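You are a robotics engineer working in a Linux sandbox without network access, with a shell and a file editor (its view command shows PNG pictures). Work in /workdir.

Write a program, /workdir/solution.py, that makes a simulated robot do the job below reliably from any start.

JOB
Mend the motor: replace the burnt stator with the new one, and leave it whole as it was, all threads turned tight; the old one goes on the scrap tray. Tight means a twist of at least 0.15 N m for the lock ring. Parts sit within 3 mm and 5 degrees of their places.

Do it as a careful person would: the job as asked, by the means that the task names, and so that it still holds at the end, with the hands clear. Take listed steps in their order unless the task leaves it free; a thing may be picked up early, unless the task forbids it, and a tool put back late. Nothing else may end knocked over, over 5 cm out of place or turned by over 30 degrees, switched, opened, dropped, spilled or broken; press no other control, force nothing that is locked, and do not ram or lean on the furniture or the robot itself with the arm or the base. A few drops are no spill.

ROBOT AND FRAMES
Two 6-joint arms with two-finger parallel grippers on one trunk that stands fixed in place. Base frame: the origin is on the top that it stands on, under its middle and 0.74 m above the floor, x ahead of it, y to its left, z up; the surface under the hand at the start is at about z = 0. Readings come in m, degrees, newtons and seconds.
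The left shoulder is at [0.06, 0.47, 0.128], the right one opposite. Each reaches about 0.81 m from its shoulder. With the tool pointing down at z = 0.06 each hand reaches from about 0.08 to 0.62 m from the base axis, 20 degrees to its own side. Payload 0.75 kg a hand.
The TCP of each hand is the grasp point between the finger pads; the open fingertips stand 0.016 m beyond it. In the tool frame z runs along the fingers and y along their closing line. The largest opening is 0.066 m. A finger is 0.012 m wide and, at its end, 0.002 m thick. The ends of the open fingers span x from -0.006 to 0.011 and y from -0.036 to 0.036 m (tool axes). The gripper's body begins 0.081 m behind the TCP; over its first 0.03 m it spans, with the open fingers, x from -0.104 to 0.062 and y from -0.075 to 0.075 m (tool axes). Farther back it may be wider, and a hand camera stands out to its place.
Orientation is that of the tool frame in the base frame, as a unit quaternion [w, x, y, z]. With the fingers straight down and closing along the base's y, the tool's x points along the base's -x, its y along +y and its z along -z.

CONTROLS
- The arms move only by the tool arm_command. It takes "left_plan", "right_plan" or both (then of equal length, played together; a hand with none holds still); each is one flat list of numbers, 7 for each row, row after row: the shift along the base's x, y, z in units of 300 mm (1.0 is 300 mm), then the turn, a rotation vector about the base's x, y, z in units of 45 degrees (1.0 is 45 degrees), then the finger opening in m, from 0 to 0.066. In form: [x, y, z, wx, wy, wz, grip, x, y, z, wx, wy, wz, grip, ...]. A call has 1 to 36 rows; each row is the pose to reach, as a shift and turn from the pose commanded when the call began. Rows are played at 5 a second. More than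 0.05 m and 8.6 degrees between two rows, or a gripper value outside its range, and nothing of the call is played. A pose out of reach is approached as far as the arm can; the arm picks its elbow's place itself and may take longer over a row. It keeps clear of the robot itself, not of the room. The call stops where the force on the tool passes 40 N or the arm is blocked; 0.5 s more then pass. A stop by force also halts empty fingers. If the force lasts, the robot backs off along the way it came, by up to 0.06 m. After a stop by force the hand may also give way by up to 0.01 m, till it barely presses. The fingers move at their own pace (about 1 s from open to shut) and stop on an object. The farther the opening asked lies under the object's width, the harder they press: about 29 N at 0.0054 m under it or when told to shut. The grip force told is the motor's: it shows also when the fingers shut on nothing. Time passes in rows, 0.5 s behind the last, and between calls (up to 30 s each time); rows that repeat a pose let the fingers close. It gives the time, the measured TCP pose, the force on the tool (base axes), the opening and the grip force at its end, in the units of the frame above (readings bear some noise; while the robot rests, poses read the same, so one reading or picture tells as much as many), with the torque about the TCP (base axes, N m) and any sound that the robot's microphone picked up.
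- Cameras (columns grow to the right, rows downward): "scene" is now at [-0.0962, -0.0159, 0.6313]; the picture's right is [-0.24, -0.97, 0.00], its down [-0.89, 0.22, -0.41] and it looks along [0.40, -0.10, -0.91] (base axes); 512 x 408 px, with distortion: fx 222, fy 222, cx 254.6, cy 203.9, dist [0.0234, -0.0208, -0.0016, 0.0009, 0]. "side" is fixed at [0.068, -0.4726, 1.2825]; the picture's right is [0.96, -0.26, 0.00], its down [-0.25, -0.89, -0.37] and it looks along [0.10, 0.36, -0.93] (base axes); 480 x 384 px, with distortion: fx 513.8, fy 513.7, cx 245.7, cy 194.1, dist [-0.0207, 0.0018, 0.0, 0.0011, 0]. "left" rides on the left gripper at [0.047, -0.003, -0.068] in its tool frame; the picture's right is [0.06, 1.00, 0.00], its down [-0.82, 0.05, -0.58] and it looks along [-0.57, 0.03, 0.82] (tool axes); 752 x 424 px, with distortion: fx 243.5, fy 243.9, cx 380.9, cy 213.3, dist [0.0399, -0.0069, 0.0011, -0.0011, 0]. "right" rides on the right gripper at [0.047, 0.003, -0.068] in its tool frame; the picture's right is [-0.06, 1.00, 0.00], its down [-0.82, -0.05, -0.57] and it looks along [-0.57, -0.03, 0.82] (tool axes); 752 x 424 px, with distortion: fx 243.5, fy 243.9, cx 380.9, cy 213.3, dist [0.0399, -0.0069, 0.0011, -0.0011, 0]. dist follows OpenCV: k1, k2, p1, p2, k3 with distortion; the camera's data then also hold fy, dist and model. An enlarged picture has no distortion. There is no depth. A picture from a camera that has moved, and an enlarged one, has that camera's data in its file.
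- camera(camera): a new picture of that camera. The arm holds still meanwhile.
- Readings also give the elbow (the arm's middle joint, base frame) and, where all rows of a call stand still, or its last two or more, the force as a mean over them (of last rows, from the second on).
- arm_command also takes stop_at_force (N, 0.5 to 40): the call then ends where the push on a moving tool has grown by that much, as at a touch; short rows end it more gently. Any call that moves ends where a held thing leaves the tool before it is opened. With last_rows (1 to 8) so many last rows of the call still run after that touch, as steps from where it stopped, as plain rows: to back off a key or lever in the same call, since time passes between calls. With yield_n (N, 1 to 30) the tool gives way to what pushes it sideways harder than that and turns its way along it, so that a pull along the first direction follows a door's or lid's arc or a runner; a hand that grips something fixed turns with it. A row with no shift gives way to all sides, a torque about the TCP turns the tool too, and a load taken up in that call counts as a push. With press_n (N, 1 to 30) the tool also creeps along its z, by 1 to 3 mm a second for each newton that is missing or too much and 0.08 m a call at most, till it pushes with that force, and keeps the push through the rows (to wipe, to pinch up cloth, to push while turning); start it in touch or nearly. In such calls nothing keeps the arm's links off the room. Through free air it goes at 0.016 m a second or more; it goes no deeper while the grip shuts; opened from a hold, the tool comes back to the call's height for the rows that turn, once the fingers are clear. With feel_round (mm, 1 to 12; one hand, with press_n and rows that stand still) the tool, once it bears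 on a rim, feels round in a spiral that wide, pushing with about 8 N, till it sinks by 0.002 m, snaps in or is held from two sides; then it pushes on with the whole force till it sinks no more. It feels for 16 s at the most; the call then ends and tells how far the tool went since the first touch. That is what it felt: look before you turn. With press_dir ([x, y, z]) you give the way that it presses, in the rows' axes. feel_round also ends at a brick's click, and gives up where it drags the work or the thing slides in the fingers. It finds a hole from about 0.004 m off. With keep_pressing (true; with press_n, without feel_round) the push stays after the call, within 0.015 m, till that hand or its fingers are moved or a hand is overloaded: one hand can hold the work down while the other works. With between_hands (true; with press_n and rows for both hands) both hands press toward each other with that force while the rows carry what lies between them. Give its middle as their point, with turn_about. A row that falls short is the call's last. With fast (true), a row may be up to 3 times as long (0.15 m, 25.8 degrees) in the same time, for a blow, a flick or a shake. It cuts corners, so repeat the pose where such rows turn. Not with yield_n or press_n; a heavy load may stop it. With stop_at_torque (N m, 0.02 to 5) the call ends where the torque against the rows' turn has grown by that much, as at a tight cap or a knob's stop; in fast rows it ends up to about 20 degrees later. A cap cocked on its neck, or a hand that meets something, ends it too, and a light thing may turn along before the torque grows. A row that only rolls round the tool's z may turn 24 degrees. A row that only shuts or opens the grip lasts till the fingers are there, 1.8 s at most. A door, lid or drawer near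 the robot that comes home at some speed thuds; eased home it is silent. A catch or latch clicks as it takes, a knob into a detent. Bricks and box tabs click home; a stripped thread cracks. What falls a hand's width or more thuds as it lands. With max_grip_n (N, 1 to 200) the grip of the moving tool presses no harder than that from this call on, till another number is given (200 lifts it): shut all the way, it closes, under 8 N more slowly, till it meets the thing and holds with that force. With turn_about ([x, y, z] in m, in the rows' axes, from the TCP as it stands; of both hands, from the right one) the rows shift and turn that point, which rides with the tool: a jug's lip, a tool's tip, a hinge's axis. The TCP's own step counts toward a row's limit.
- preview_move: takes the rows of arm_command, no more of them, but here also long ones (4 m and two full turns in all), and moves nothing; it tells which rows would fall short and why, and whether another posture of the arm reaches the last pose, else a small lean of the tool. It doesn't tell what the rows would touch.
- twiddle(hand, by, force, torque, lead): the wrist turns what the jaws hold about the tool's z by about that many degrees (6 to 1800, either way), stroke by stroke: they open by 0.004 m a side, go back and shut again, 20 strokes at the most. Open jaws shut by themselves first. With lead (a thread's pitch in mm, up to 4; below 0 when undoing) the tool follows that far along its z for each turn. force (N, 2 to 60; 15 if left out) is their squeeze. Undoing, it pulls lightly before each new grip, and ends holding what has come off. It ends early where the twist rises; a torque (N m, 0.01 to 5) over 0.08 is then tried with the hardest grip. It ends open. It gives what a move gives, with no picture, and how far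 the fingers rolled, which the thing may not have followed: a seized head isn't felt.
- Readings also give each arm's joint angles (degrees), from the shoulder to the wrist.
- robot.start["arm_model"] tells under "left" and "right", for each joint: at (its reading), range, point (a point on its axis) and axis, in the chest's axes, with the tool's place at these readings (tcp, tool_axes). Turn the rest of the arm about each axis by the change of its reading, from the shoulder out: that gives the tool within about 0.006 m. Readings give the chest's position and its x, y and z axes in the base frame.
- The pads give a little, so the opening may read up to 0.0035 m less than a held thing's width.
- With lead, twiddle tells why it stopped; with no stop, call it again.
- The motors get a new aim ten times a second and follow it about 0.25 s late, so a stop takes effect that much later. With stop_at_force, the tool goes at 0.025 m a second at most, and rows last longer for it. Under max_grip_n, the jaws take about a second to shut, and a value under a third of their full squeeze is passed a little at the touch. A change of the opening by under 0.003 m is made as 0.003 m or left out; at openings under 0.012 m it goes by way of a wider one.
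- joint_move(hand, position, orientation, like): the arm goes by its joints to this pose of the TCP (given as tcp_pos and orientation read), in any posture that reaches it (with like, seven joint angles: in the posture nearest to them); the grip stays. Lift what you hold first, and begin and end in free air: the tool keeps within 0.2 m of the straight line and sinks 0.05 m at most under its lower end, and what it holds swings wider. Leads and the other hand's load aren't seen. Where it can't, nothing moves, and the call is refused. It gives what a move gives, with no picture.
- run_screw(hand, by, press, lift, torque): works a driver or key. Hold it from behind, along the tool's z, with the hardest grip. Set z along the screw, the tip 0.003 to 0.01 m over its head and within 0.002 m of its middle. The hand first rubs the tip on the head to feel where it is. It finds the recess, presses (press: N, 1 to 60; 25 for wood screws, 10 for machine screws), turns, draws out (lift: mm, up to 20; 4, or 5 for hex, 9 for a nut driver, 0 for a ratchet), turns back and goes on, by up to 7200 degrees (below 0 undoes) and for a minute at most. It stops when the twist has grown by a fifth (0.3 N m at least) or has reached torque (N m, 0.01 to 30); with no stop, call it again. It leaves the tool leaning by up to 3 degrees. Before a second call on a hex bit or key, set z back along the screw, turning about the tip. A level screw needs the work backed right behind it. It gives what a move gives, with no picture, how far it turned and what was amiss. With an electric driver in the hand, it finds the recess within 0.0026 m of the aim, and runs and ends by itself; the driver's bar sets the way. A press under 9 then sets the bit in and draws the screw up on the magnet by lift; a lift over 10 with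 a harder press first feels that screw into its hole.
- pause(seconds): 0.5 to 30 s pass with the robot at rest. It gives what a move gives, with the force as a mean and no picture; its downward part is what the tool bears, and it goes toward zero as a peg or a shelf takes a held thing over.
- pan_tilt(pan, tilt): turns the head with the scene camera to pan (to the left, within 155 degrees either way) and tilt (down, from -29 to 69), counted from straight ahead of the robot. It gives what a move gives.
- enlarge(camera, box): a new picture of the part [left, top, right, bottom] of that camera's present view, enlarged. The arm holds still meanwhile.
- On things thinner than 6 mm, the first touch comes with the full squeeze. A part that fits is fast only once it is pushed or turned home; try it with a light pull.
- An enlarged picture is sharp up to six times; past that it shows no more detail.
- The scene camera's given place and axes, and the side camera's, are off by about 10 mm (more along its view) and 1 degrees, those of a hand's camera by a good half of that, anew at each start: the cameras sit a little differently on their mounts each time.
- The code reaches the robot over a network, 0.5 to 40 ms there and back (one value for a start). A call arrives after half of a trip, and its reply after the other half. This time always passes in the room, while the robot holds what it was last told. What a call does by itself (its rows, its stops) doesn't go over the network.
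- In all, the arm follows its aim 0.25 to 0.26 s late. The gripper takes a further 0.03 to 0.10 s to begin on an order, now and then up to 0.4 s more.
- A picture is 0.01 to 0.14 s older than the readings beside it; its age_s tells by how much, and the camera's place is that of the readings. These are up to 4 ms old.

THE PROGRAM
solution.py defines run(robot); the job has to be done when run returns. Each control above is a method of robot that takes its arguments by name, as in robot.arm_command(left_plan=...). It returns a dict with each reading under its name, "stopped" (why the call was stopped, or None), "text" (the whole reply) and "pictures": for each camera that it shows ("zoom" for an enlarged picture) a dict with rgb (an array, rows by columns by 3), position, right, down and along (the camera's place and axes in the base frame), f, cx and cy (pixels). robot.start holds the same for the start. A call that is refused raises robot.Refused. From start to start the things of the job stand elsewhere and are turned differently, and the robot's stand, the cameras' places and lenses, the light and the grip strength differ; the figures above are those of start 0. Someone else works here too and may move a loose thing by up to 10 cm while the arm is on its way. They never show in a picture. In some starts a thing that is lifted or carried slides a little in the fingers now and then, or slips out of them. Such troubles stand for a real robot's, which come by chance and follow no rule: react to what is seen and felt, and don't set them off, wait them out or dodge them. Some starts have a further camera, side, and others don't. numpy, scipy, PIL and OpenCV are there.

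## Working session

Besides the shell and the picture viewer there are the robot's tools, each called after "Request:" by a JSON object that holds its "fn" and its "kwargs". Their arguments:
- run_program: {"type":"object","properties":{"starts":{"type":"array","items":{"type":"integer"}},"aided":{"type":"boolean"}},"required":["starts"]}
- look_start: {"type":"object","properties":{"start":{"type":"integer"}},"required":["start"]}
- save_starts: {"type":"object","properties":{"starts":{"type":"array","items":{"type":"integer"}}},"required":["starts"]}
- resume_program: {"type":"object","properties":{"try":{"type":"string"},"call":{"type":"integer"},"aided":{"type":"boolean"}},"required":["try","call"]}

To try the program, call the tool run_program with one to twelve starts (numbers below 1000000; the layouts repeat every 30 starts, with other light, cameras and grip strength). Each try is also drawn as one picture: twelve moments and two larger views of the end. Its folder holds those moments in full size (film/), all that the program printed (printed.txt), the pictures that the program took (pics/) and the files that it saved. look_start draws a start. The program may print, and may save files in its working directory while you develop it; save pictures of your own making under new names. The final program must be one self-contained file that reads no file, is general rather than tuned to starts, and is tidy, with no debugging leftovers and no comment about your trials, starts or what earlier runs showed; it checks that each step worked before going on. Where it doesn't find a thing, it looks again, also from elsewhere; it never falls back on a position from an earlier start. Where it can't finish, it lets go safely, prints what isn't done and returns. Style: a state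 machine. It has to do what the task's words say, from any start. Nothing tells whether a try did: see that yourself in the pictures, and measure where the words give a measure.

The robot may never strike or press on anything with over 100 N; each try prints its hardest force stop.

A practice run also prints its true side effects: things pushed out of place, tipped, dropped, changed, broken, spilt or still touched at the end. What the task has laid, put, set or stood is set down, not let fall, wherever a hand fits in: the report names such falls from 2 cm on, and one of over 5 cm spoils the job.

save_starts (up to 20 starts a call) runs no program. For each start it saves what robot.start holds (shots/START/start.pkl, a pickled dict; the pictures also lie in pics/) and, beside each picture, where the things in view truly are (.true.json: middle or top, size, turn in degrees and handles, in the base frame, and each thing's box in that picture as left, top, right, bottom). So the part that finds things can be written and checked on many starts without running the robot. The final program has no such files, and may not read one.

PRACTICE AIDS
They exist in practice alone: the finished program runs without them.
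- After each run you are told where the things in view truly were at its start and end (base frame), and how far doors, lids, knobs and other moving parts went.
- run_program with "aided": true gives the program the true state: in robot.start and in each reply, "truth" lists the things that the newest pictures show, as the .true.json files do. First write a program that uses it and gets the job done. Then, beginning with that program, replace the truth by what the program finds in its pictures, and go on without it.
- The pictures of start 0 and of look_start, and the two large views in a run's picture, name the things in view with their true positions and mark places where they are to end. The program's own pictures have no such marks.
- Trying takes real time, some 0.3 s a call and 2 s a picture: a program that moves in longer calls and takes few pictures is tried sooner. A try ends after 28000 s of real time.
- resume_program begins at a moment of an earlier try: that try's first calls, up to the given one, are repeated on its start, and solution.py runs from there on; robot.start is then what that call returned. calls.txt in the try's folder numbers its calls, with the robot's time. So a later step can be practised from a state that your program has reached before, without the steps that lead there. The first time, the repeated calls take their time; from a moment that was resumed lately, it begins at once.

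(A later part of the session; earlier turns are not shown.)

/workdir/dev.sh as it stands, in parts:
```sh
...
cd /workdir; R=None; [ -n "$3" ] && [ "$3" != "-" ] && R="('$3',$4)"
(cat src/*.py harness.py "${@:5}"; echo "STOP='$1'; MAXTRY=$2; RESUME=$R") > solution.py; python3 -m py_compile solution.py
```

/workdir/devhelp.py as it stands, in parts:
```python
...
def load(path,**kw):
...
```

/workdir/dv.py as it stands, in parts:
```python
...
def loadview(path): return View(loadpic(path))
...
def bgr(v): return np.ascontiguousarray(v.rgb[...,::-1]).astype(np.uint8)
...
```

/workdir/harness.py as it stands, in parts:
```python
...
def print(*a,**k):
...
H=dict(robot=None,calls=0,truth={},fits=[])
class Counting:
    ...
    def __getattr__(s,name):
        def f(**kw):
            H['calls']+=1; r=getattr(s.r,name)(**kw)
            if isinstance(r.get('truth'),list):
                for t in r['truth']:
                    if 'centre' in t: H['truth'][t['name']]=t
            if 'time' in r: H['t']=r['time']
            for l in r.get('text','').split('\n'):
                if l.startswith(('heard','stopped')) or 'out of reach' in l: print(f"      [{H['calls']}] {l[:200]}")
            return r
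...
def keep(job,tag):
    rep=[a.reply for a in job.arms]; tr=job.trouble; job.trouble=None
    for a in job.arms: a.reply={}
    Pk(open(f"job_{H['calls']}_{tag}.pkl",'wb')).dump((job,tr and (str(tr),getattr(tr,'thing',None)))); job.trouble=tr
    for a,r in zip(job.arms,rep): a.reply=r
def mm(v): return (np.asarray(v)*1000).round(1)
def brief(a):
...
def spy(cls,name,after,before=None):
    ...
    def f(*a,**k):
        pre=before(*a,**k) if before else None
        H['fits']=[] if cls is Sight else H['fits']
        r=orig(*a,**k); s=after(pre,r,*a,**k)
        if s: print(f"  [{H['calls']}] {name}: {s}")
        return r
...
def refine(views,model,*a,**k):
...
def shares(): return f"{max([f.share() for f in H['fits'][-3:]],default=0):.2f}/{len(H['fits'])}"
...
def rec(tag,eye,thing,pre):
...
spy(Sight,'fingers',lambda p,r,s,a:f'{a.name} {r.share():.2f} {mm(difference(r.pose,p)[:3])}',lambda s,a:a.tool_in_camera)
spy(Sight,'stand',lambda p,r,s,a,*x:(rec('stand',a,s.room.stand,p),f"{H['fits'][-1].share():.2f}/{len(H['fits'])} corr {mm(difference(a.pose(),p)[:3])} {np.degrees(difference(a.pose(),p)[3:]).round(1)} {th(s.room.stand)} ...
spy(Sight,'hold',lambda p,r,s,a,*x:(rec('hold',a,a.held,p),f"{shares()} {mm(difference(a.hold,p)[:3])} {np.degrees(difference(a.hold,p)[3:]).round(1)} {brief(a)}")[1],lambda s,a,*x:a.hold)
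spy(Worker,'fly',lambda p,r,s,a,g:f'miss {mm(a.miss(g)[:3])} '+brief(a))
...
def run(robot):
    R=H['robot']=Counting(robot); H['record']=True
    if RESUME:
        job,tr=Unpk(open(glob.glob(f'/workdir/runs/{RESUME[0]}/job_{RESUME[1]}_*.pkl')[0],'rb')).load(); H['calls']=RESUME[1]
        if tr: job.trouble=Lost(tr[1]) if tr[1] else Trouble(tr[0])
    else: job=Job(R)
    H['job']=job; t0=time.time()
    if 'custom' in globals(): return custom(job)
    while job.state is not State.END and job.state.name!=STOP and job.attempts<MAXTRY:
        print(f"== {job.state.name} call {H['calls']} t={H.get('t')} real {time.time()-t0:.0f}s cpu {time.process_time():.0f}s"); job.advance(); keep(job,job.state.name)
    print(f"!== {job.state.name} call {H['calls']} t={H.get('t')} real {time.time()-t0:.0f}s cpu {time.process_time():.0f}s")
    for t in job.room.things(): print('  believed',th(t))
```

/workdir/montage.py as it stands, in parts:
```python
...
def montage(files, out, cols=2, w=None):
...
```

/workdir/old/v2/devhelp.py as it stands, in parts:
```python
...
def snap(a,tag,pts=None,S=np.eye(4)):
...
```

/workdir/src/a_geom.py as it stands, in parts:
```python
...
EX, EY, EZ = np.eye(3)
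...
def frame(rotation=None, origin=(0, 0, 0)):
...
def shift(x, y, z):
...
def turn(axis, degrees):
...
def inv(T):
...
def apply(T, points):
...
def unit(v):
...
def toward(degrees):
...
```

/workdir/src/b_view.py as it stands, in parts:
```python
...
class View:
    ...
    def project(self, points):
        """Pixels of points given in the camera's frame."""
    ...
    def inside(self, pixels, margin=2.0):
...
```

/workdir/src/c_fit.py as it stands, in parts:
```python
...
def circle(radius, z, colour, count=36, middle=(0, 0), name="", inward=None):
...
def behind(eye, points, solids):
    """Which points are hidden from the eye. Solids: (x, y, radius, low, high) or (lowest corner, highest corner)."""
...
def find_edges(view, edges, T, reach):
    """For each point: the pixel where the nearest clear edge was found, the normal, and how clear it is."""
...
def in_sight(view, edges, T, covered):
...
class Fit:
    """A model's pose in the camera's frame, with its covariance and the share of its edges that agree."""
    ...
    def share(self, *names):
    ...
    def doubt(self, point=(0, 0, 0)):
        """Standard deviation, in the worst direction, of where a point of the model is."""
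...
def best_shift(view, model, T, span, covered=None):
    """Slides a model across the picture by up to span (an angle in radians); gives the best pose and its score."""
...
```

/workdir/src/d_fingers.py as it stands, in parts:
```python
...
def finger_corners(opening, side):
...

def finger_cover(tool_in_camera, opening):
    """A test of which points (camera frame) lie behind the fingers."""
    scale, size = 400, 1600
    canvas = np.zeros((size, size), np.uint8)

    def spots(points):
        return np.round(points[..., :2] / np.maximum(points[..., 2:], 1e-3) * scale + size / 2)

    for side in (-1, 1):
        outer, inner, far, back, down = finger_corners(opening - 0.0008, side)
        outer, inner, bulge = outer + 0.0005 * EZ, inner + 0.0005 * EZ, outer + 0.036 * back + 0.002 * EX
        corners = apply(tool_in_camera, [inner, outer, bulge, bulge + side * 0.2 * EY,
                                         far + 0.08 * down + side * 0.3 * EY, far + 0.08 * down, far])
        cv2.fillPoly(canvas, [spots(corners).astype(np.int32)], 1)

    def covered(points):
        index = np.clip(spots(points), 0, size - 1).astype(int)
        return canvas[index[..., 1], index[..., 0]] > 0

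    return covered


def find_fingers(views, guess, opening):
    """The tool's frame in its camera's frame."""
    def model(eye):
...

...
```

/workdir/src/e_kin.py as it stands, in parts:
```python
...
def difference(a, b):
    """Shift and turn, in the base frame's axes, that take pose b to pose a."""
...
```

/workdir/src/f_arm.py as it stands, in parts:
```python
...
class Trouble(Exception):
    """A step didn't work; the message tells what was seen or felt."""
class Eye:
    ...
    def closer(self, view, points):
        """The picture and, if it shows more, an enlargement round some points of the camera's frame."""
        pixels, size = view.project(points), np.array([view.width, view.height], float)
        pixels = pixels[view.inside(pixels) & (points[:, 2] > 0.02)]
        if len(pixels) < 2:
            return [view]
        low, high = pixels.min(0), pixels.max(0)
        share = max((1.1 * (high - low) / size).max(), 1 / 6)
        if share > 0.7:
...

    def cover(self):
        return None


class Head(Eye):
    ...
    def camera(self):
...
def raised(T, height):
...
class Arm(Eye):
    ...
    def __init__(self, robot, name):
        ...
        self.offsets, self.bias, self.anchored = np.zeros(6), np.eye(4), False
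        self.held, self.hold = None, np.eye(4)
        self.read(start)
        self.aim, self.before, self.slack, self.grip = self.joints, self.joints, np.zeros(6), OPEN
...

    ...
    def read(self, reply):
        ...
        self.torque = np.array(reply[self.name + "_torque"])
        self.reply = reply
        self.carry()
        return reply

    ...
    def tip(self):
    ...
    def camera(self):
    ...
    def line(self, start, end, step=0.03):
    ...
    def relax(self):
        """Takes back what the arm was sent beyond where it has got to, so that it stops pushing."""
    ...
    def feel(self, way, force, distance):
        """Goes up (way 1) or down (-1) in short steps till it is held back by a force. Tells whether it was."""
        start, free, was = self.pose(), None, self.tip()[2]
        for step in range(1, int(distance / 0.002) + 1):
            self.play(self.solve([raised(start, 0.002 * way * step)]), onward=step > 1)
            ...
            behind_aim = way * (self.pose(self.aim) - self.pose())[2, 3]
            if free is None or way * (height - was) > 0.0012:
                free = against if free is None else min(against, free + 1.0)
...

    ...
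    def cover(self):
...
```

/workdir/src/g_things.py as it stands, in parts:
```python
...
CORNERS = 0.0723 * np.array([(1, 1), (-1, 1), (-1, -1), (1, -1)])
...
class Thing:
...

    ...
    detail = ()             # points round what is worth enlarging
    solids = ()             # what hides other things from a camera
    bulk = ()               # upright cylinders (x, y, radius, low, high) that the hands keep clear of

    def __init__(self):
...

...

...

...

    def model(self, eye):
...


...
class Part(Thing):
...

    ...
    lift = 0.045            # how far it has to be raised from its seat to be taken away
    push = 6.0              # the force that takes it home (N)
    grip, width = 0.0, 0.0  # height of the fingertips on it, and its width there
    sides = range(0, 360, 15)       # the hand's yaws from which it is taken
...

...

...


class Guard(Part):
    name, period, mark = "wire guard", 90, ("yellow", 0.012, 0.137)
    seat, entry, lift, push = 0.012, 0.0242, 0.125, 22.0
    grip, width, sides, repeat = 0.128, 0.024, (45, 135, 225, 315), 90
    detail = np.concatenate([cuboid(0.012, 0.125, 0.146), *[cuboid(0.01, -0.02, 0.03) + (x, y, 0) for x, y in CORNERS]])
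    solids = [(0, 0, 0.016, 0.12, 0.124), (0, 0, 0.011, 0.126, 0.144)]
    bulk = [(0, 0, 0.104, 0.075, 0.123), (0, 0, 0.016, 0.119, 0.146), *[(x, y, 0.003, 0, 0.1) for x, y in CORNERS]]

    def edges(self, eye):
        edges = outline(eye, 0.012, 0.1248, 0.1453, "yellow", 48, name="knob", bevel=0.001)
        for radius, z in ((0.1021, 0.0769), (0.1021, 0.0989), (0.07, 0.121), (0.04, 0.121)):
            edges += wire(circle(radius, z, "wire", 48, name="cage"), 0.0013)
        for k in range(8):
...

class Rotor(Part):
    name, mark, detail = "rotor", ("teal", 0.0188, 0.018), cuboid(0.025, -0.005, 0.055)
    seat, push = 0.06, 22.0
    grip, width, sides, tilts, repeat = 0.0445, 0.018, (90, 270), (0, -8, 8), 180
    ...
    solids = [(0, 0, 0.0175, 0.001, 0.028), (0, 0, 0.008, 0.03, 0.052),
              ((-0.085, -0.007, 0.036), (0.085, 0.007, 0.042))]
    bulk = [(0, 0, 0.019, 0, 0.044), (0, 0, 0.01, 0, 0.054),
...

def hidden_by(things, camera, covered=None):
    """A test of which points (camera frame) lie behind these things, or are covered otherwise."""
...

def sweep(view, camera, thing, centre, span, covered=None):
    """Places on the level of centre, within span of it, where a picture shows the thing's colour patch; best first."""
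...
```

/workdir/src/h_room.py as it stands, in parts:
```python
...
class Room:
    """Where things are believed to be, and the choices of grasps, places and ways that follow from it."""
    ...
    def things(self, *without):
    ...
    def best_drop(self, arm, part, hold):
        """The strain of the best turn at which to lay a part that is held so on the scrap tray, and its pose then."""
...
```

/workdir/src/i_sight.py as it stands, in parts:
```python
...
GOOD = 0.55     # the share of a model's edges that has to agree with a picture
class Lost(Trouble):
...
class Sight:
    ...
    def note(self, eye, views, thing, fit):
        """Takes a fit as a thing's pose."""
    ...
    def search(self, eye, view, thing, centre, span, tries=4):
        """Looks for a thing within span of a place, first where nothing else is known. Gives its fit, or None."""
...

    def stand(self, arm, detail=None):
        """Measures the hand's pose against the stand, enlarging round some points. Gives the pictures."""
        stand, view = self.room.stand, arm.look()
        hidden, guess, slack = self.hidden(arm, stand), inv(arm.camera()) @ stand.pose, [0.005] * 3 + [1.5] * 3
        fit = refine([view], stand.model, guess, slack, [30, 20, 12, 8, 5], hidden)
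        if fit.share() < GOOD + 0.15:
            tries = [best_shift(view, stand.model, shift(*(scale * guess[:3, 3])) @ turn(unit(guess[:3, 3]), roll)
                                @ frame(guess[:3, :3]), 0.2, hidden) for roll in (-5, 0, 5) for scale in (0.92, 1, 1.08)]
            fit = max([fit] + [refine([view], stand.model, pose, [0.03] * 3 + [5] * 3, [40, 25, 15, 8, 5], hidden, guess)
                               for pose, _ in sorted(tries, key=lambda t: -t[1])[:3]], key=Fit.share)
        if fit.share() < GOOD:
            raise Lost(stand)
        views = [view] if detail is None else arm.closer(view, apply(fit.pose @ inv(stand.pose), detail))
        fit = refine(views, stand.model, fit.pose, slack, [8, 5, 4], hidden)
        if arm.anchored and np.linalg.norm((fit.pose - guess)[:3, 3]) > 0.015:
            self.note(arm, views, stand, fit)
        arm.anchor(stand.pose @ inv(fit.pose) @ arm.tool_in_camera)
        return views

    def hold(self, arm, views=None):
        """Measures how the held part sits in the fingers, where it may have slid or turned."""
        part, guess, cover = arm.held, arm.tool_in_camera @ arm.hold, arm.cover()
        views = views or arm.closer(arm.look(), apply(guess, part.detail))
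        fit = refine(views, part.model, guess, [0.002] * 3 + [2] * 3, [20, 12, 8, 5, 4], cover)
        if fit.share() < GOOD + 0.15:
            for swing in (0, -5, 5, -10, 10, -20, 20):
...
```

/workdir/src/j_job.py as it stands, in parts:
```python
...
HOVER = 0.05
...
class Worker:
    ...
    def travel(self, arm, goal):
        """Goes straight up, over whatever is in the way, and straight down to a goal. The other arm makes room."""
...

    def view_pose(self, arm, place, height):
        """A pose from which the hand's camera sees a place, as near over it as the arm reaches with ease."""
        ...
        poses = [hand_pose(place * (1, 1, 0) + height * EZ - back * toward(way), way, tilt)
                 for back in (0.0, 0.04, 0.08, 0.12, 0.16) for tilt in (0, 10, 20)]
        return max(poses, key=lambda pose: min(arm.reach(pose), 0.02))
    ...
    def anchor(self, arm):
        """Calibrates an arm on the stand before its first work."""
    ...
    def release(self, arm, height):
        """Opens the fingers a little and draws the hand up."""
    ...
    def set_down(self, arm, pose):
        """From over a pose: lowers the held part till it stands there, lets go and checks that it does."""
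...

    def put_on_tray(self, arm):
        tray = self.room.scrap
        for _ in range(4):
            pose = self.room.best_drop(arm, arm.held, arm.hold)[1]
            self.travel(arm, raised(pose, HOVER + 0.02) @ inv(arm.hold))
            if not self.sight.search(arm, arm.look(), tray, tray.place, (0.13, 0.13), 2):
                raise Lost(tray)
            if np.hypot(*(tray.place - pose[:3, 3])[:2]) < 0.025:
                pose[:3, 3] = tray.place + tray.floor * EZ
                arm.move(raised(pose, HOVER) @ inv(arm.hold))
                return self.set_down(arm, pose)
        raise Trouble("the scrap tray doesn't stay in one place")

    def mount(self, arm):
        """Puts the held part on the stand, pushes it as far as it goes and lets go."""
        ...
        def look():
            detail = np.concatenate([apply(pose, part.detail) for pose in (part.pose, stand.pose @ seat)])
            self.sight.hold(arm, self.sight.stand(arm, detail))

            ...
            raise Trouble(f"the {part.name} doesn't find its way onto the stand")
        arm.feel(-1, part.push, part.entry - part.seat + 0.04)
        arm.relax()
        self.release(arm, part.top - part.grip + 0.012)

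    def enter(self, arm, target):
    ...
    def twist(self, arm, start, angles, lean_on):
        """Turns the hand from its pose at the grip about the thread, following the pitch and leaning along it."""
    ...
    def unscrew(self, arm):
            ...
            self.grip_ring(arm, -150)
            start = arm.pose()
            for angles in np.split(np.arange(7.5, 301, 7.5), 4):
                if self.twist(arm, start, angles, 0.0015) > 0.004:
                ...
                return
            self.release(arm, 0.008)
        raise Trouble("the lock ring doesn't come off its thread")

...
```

View /workdir/v/a.png

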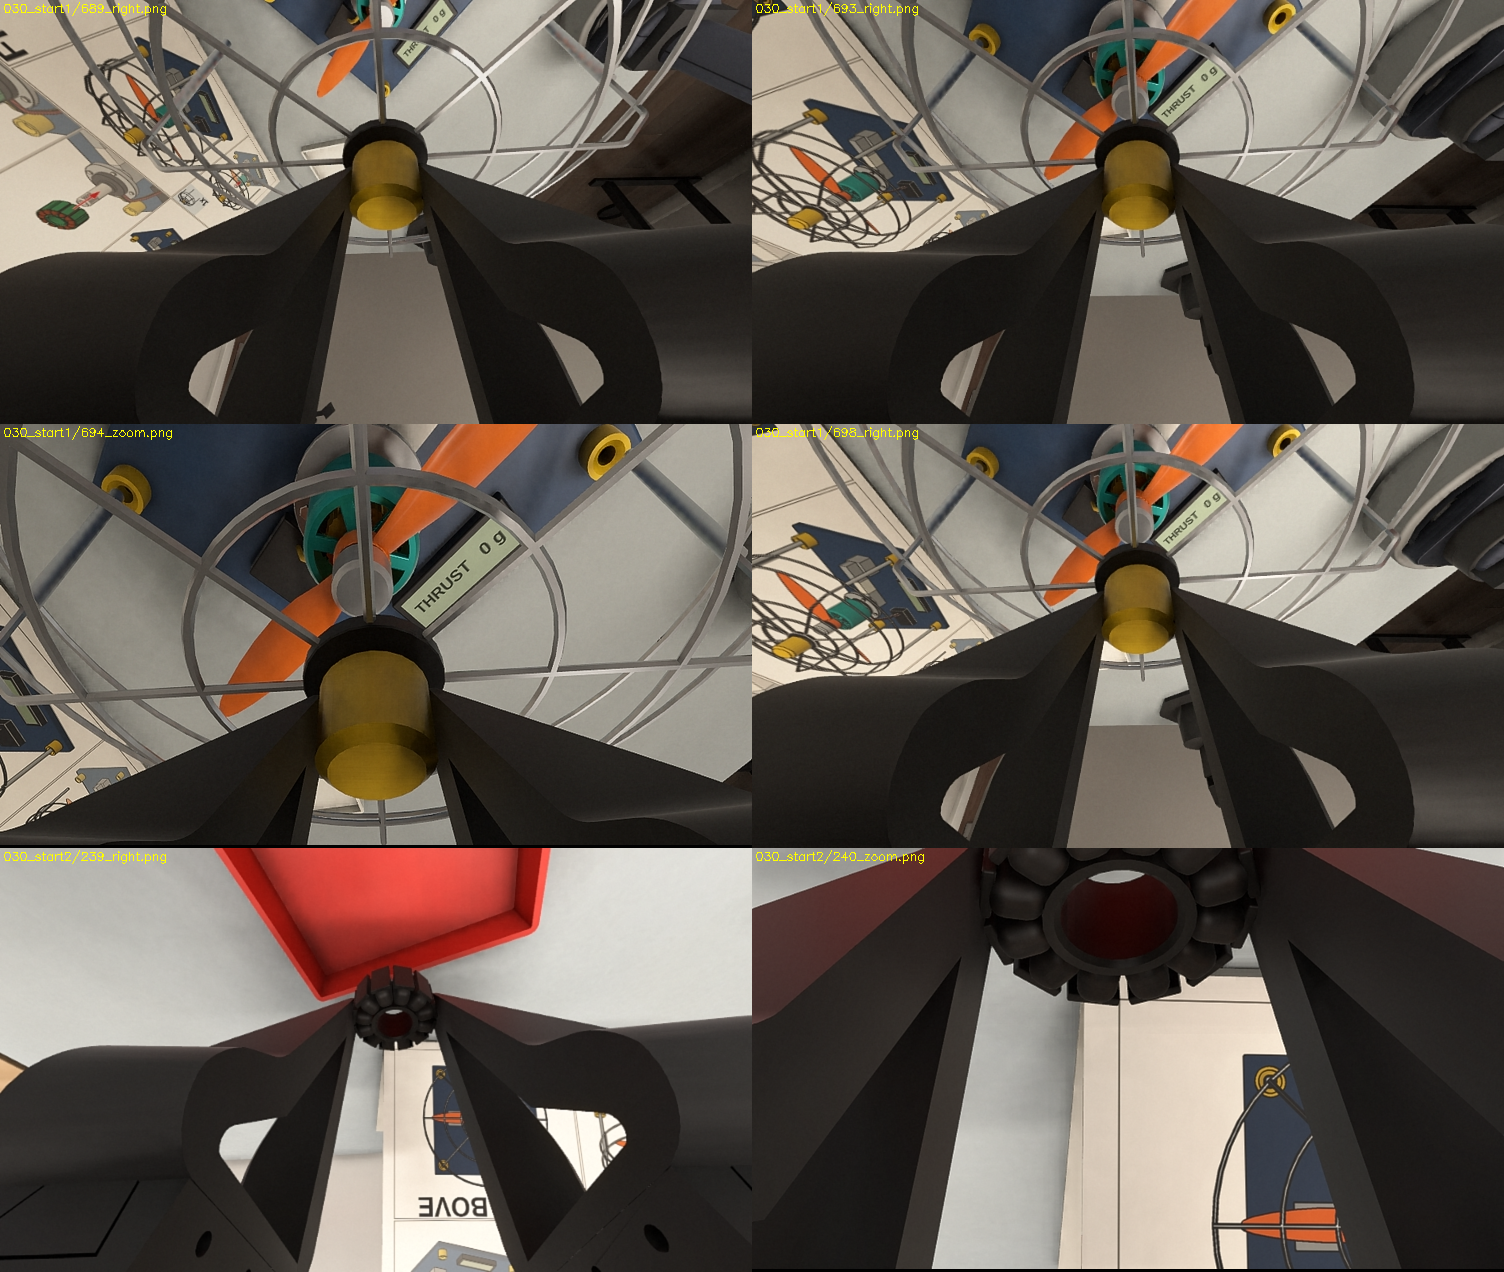

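```bash
cd /workdir && cat >> dv.py <<'E'
def recs(run):
    L=pickle.load(open(run+'/rec.pkl','rb')); fs=[f for f in sorted(glob.glob(run+'/pics/*.png'),key=lambda f:int(f.split('/')[-1].split('_')[0])) if '/000_' not in f]
    cs=[(int(l.split()[0]),l.split()[3]) for l in open(run+'/calls.txt') if l[0].isdigit() and l.split()[3] in ('camera','enlarge')]
    cs=cs[-len(fs):]
    for l in L:
        k=max(i for i,(c,_) in enumerate(cs) if c<=l['call']); j=k
        while cs[j][1]!='camera': j-=1
        l['files']=[fs[j]]+([fs[k]] if k>j else [])
    return L
def roomof(l):
    room=Room([np.array([.06,.47,.128]),np.array([.06,-.47,.128])])
    for t in [room.stand,room.scrap,room.spares,room.leaflet]+room.parts: t.pose=l['room'].get(type(t).__name__)
    return room
def showfit(view,model,T,covered,im=None):
    e=in_sight(view,model(inv(T)[:3,3]),T,covered); im=bgr(view) if im is None else im
    if not len(e): return im
    at,n,cl=find_edges(view,e,T,2.5); p=view.project(apply(T,e.points)); ok=(cl>.3)&(abs(((p-at)*n).sum(1))<1.5)
    for q,o in zip(p,ok): cv2.circle(im,tuple(int(round(x*8)) for x in q),10,(0,255,0) if o else (255,0,255),-1,cv2.LINE_AA,3)
    return im
E
cat > t_x.py <<'E'
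from dv import *
ims=[]
for l in recs('runs/030_start1'):
    if l['call'] in (25,639,643) and l['tag']=='stand':
        room=roomof(l); vs=[loadview(f) for f in l['files']]; cov=finger_cover(l['tic'],l['opening']); cam=l['pre']@inv(l['tic'])
        hid=hidden_by([t for t in room.things(room.stand) if t.solids],cam,cov)
        f=refine(vs[:1],room.stand.model,inv(cam)@room.stand.pose,[.005]*3+[1.5]*3,[30,20,12,8,5],hid)
        f=refine(vs,room.stand.model,f.pose,[.005]*3+[1.5]*3,[8,5,4],hid)
        print(l['call'],f.share(),{n:round(f.share(n),2) for n in np.unique(f.names)},difference(cam@f.pose,room.stand.pose),f.doubt())
        ims+=[showfit(v,room.stand.model,f.pose,hid) for v in (vs*2)[:2]]
montage(ims,'v/a.png',2,752)
E
python3 t_x.py
```

```text
25 0.8315217391304348 {np.str_('flange'): 0.61, np.str_('plate'): 0.8, np.str_('socket'): 0.91} [-0.     -0.0001  0.0001  0.0037  0.0009 -0.0014] 0.00021320140355954632
639 0.7214285714285714 {np.str_('flange'): 0.42, np.str_('plate'): 0.88, np.str_('socket'): 0.62} [ 0.0009  0.001   0.0015 -0.0013 -0.0052  0.0009] 0.0038026150004063525
643 0.5700483091787439 {np.str_('flange'): 0.72, np.str_('plate'): 0.21, np.str_('socket'): 0.69} [ 0.0011 -0.0012 -0.0022 -0.0213 -0.0028  0.0031] 0.0002184898743723414
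```

View /workdir/v/a.png

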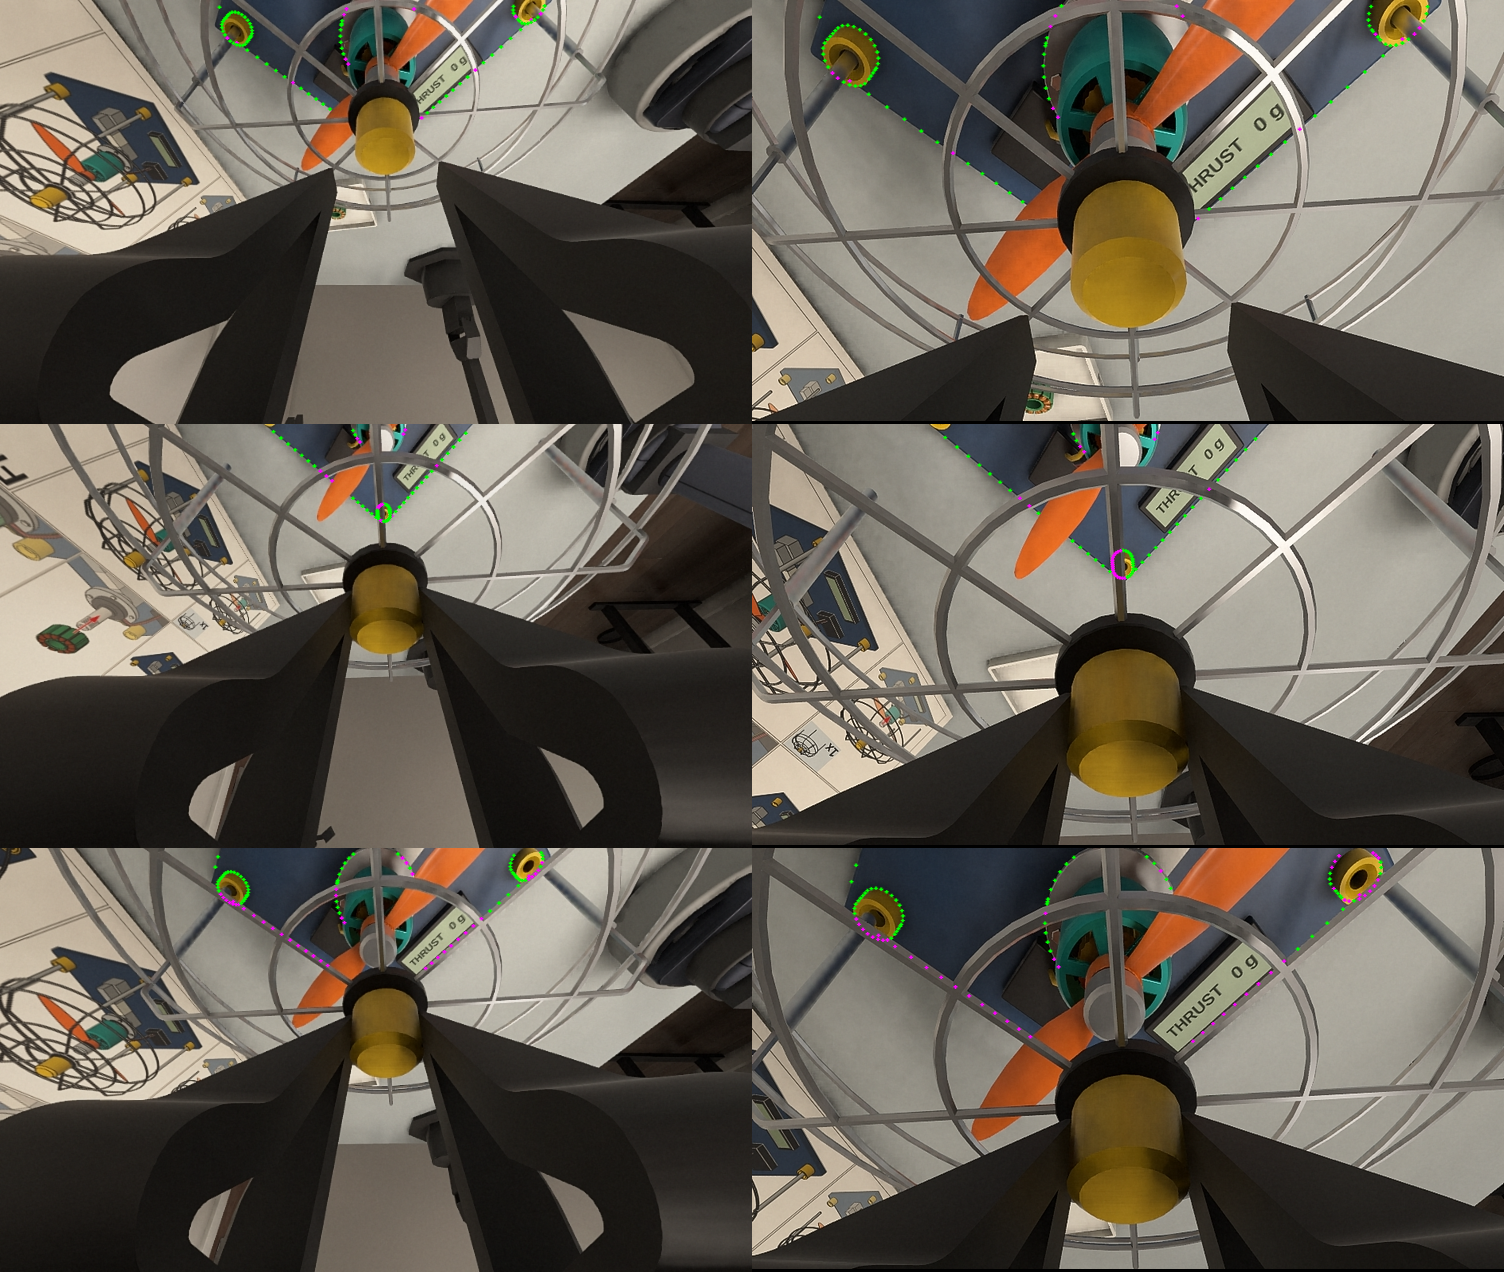

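```bash
cd /workdir && python3 - <<'E'
def sub(f,old,new,cnt=1):
    s=open(f).read(); assert old in s,(f,old); open(f,'w').write(s.replace(old,new))
def between(f,a,b,new):
    s=open(f).read(); i=s.index(a); j=s.index(b,i) if b else len(s); open(f,'w').write(s[:i]+new+s[j:])
# stencil
open('src/b_view.py','a').write('''

class Stencil:
    """Directions in which a camera's view is blocked. Called with points of its frame, it tells which lie there."""

    SCALE, SIZE = 400, 1600

    def __init__(self):
        self.canvas = np.zeros((self.SIZE, self.SIZE), np.uint8)

    def spots(self, points):
        return np.round(points[..., :2] / np.maximum(points[..., 2:], 1e-3) * self.SCALE + self.SIZE / 2).astype(np.int32)

    def fill(self, corners):
        cv2.fillPoly(self.canvas, [self.spots(corners)], 1)

    def stroke(self, points, radius):
        for a, b in zip(points, points[1:]):
            if min(a[2], b[2]) > 0.01:
                width = int(2 * self.SCALE * radius / min(a[2], b[2])) + 4
                cv2.line(self.canvas, self.spots(a).tolist(), self.spots(b).tolist(), 1, width)

    def __call__(self, points):
        index = np.clip(self.spots(points), 0, self.SIZE - 1)
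        return self.canvas[index[..., 1], index[..., 0]] > 0
''')
between('src/d_fingers.py','def finger_cover','def find_fingers','''def finger_cover(tool_in_camera, opening):
    stencil = Stencil()
    for side in (-1, 1):
        outer, inner, far, back, down = finger_corners(opening - 0.0008, side)
        outer, inner, bulge = outer + 0.0005 * EZ, inner + 0.0005 * EZ, outer + 0.036 * back + 0.002 * EX
        stencil.fill(apply(tool_in_camera, [inner, outer, bulge, bulge + side * 0.2 * EY,
                                            far + 0.08 * down + side * 0.3 * EY, far + 0.08 * down, far]))
    return stencil


''')
between('src/g_things.py','def hidden_by','def sweep','''def hidden_by(things, camera, stencil):
    """A test of which points (camera frame) lie behind these things, or in the stencil."""
    for thing in things:
        for points, radius in thing.wires:
            stencil.stroke(apply(inv(camera) @ thing.pose, points), radius)

    def hidden(points):
        flat = points.reshape(-1, 3)
        out = stencil(flat)
        for thing in things:
            T = inv(thing.pose) @ camera
            out |= behind(T[:3, 3], apply(T, flat), thing.solids)
        return out.reshape(points.shape[:-1])

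    return hidden


''')
sub('src/g_things.py','''    solids = ()             # what hides other things from a camera
''','''    solids = ()             # what hides other things from a camera
    wires = ()              # lines of points, each with its radius, that do so too
''')
between('src/g_things.py','    solids = [(0, 0, 0.016, 0.12, 0.124)','    bulk = [(0, 0, 0.104','''    solids = [(0, 0, 0.016, 0.12, 0.124), (0, 0, 0.011, 0.126, 0.144)]
    hoops = ((0.1021, 0.0769), (0.1021, 0.0989), (0.07, 0.121), (0.04, 0.121))
    wires = ([([radius * toward(way) + z * EZ for way in range(0, 361, 15)], 0.0013) for radius, z in hoops]
             + [([radius * toward(way) + z * EZ for radius, z in ((0, 0.121), (0.08, 0.121), (0.102, 0.099))], 0.0013)
                for way in range(0, 360, 45)]
             + [([(x, y, 0), (x, y, 0.077)], 0.0025) for x, y in CORNERS])
''')
sub('src/g_things.py','for radius, z in ((0.1021, 0.0769), (0.1021, 0.0989), (0.07, 0.121), (0.04, 0.121)):','for radius, z in self.hoops:')
sub('src/g_things.py','((-0.085, -0.007, 0.036), (0.085, 0.007, 0.042))','((-0.087, -0.009, 0.036), (0.087, 0.009, 0.042))')
sub('src/g_things.py','''    push = 6.0              # the force that takes it home (N)
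''','''    push = 6.0              # the most force that it needs to go home (N)
    snaps = False           # whether it is heard going home
''')
sub('src/g_things.py','seat, entry, lift, push = 0.012, 0.0242, 0.125, 22.0','seat, entry, lift, push, snaps = 0.012, 0.0242, 0.125, 33.0, True')
sub('src/g_things.py','seat, push = 0.06, 22.0','seat, push, snaps = 0.06, 33.0, True')
# eye
sub('src/f_arm.py','''        pixels, size = view.project(points), np.array([view.width, view.height], float)
        pixels = pixels[view.inside(pixels) & (points[:, 2] > 0.02)]
        if len(pixels) < 2:
            return [view]
        low, high = pixels.min(0), pixels.max(0)
''','''        pixels, size = view.project(points), np.array([view.width, view.height], float)
        low, high = np.clip([pixels.min(0), pixels.max(0)], 0, size)
''')
sub('src/f_arm.py','''    def cover(self):
        return None''','''    def cover(self):
        return Stencil()''')
sub('src/f_arm.py','''        self.reply = reply
''','''        self.snapped |= any(sound in str(reply.get("heard")) for sound in ("snap", "click"))
''')
sub('src/f_arm.py','''        self.held, self.hold = None, np.eye(4)
''','''        self.held, self.hold, self.snapped = None, np.eye(4), False
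''')
sub('src/f_arm.py','''till it is held back by a force. Tells whether it was."""
        start, free, was = self.pose(), None, self.tip()[2]
''','''till it is held back by a force or hears a snap. Tells if so."""
        start, free, was, self.snapped = self.pose(), None, self.tip()[2], False
''')
sub('src/f_arm.py','''            if free is None or way * (height - was) > 0.0012:''','''            if self.snapped or against > 35:
                return True
            if free is None or way * (height - was) > 0.0012:''')
# sight
between('src/i_sight.py','    def stand(self','    def hold(self','''    def stand(self, arm, detail=None):
        """Measures the hand's pose against the stand, and the held part's in the hand. Gives the pictures."""
        stand, view = self.room.stand, arm.look()
        if arm.held:
            self.hold(arm, [view])
        hidden, guess, slack = self.hidden(arm, stand), inv(arm.camera()) @ stand.pose, [0.005] * 3 + [1.0] * 3
        fit = refine([view], stand.model, guess, slack, [30, 20, 12, 8, 5], hidden)
        if fit.share() < GOOD + 0.15:
            tries = [best_shift(view, stand.model, shift(*(scale * guess[:3, 3])) @ turn(unit(guess[:3, 3]), roll)
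                                @ frame(guess[:3, :3]), 0.2, hidden) for roll in (-5, 0, 5) for scale in (0.92, 1, 1.08)]
            other = max((refine([view], stand.model, pose, [0.03] * 3 + [5] * 3, [40, 25, 15, 8, 5], hidden, guess)
                         for pose, _ in sorted(tries, key=lambda t: -t[1])[:3]), key=Fit.share)
            fit = other if other.share() > fit.share() + 0.1 else fit
        if fit.share() < GOOD:
            raise Lost(stand)
        views = [view] if detail is None else arm.closer(view, apply(fit.pose @ inv(stand.pose), detail))
        fit = refine(views, stand.model, fit.pose, slack, [8, 5, 4], hidden)
        if arm.held:
            self.hold(arm, views)
        if arm.anchored and np.linalg.norm((fit.pose - guess)[:3, 3]) > 0.015:
            self.note(arm, views, stand, fit)
        arm.anchor(stand.pose @ inv(fit.pose) @ arm.tool_in_camera)
        return views

''')
# job
sub('src/j_job.py','self.sight.hold(arm, self.sight.stand(arm, detail))','self.sight.stand(arm, detail)')
between('src/j_job.py','    def put_on_tray','    def mount(','''    def put_on_tray(self, arm):
        tray = self.room.scrap
        for _ in range(4):
            place = tray.place
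            self.travel(arm, self.view_pose(arm, place, 0.13, 0.03))
            if not self.sight.search(arm, arm.look(), tray, place, (0.13, 0.13), 2):
                raise Lost(tray)
            if np.linalg.norm(tray.place - place) < 0.025:
                pose = self.room.best_drop(arm, arm.held, arm.hold)[1]
                self.travel(arm, raised(pose, HOVER + 0.01) @ inv(arm.hold))
                return self.set_down(arm, pose)
        raise Trouble("the scrap tray doesn't stay in one place")

''')
sub('src/j_job.py','def view_pose(self, arm, place, height):','def view_pose(self, arm, place, height, aback=0.0):')
sub('src/j_job.py','for back in (0.0, 0.04, 0.08, 0.12, 0.16) for tilt in (0, 10, 20)]','for back in aback + np.arange(0, 0.17, 0.04) for tilt in (0, 10, 20)]')
sub('src/j_job.py','''        arm.feel(-1, part.push, part.entry - part.seat + 0.04)
        arm.relax()
        self.release(arm, part.top - part.grip + 0.012)
''','''        arm.feel(-1, part.push, part.entry - part.seat + 0.05)
        arm.relax()
        self.release(arm, part.top - part.grip + 0.012)
        if part.snaps and not arm.snapped:
            raise Trouble(f"the {part.name} wasn't heard to snap home")
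''')
between('src/j_job.py','''            start = arm.pose()
            for angles in np.split''','''            self.release(arm, 0.008)
        raise Trouble("the lock ring doesn't come''','''            start, last = arm.pose(), ring.place[2] > ring.thread_start - 0.001
            for angles in np.split(np.arange(7.5, 301, 7.5), 4):
                if self.twist(arm, start, angles, 0.001) > 0.004:
                    break
            if last:
                arm.feel(1, 5.0, 0.008)
            if ring.place[2] > ring.thread_start + 0.003:
                return
''')
s=open('harness.py').read()
s=s.replace('''    rep=[a.reply for a in job.arms]; tr=job.trouble; job.trouble=None
    for a in job.arms: a.reply={}
''','''    tr=job.trouble; job.trouble=None
''').replace("    for a,r in zip(job.arms,rep): a.reply=r\n","")
s=s.replace("print(f\"      [{H['calls']}] {l[:200]}\")","print(f\"      [{H['calls']}] {l[:200]} {r.get('heard')!r}\")")
s=s.replace("        if tr: job.trouble=","        for a in job.arms: a.snapped=False\n        if tr: job.trouble=")
s=s.replace("H['fits']=[] if cls is Sight else H['fits']","H['fits']=[] if cls is Sight and (name!='hold' or len(a)<3) else H['fits']")
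s=s.replace("spy(Sight,'hold',lambda p,r,s,a,*x:(","spy(Sight,'hold',lambda p,r,s,a,*x:None if x and len(x[0])<2 and H['fits'][-1].share()>.7 else (")
s=s.replace("f\"{shares()} {mm(difference(a.hold,p)[:3])}","f\"{H['fits'][-1].share():.2f} {mm(difference(a.hold,p)[:3])}")
s=s.replace("f\"{H['fits'][-1].share():.2f}/{len(H['fits'])} corr","f\"{[f for f in H['fits'] if 'plate' in f.names or 'socket' in f.names][-1].share():.2f}/{len(H['fits'])} corr")
open('harness.py','w').write(s)
E
python3 t_x.py; ls runs/030_start1/job*; ./dev.sh END 1 030_start1 618
```

```text
25 0.9251700680272109 {np.str_('flange'): 0.79, np.str_('plate'): 0.92, np.str_('socket'): 0.96} [ 0.     -0.0001  0.0002  0.0028  0.0006 -0.0011] 0.00022629798700184262
639 0.9032258064516129 {np.str_('flange'): 0.5, np.str_('plate'): 0.98, np.str_('socket'): 0.0} [ 0.0007  0.0021 -0.0003 -0.0009 -0.0056  0.0016] 0.0019498431838758984
643 0.7654320987654321 {np.str_('flange'): 0.62, np.str_('plate'): 0.67, np.str_('socket'): 0.84} [ 0.0008 -0.0006 -0.0015 -0.0066  0.0012 -0.0008] 0.00025541946447586294
runs/030_start1/job_15_GUARD_OFF.pkl
runs/030_start1/job_210_SCRAP_STATOR.pkl
runs/030_start1/job_242_FIT_STATOR.pkl
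runs/030_start1/job_294_RING_ON.pkl
runs/030_start1/job_342_TIGHTEN.pkl
runs/030_start1/job_51_ROTOR_OFF.pkl
runs/030_start1/job_540_ROTOR_ON.pkl
runs/030_start1/job_618_GUARD_ON.pkl
runs/030_start1/job_647_RECOVER.pkl
runs/030_start1/job_92_RING_OFF.pkl
```

Request:
{"fn": "resume_program", "kwargs": {"try": "030_start1", "call": 618, "aided": true}}

```text
start 1: the program ran to its end; ended at 808 s after 56 calls; force stops 0; side effects: none; picture: runs/031_start1/film.png
truly, at the start (base frame, m): thrust stand middle [0.255, -0.013, 0.043], turned -128.0 degrees; new stator middle [0.308, 0.231, 0.012], turned -76.0 degrees; lock ring middle [0.255, -0.013, 0.08], turned -128.0 degrees; propeller rotor middle [0.255, -0.013, 0.087], turned -128.0 degrees; wire guard middle [0.255, -0.013, 0.085], turned -128.0 degrees; burnt stator middle [0.255, -0.013, 0.069], turned -128.0 degrees; scrap tray top [0.297, -0.264, 0.004], turned -81.0 degrees; scrap tray middle [0.297, -0.264, 0.014], turned -81.0 degrees; spares tray middle [0.308, 0.231, 0.007], turned -76.0 degrees; motor leaflet middle [0.544, 0.068, 0.133], turned -86.0 degrees
truly, at the end (base frame, m): thrust stand middle [0.254, -0.018, 0.043], turned -129.0 degrees; new stator middle [0.254, -0.018, 0.069], turned -129.0 degrees; lock ring middle [0.254, -0.018, 0.08], turned 116.0 degrees; propeller rotor middle [0.254, -0.018, 0.087], turned -132.0 degrees; wire guard middle [0.254, -0.018, 0.085], turned -129.0 degrees; burnt stator middle [0.296, -0.262, 0.012], turned -151.0 degrees; scrap tray top [0.297, -0.264, 0.004], turned -81.0 degrees; scrap tray middle [0.297, -0.264, 0.014], turned -81.0 degrees; spares tray middle [0.309, 0.231, 0.007], turned -76.0 degrees
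!== END call 674 t=808.0 real 52s cpu 3s
```

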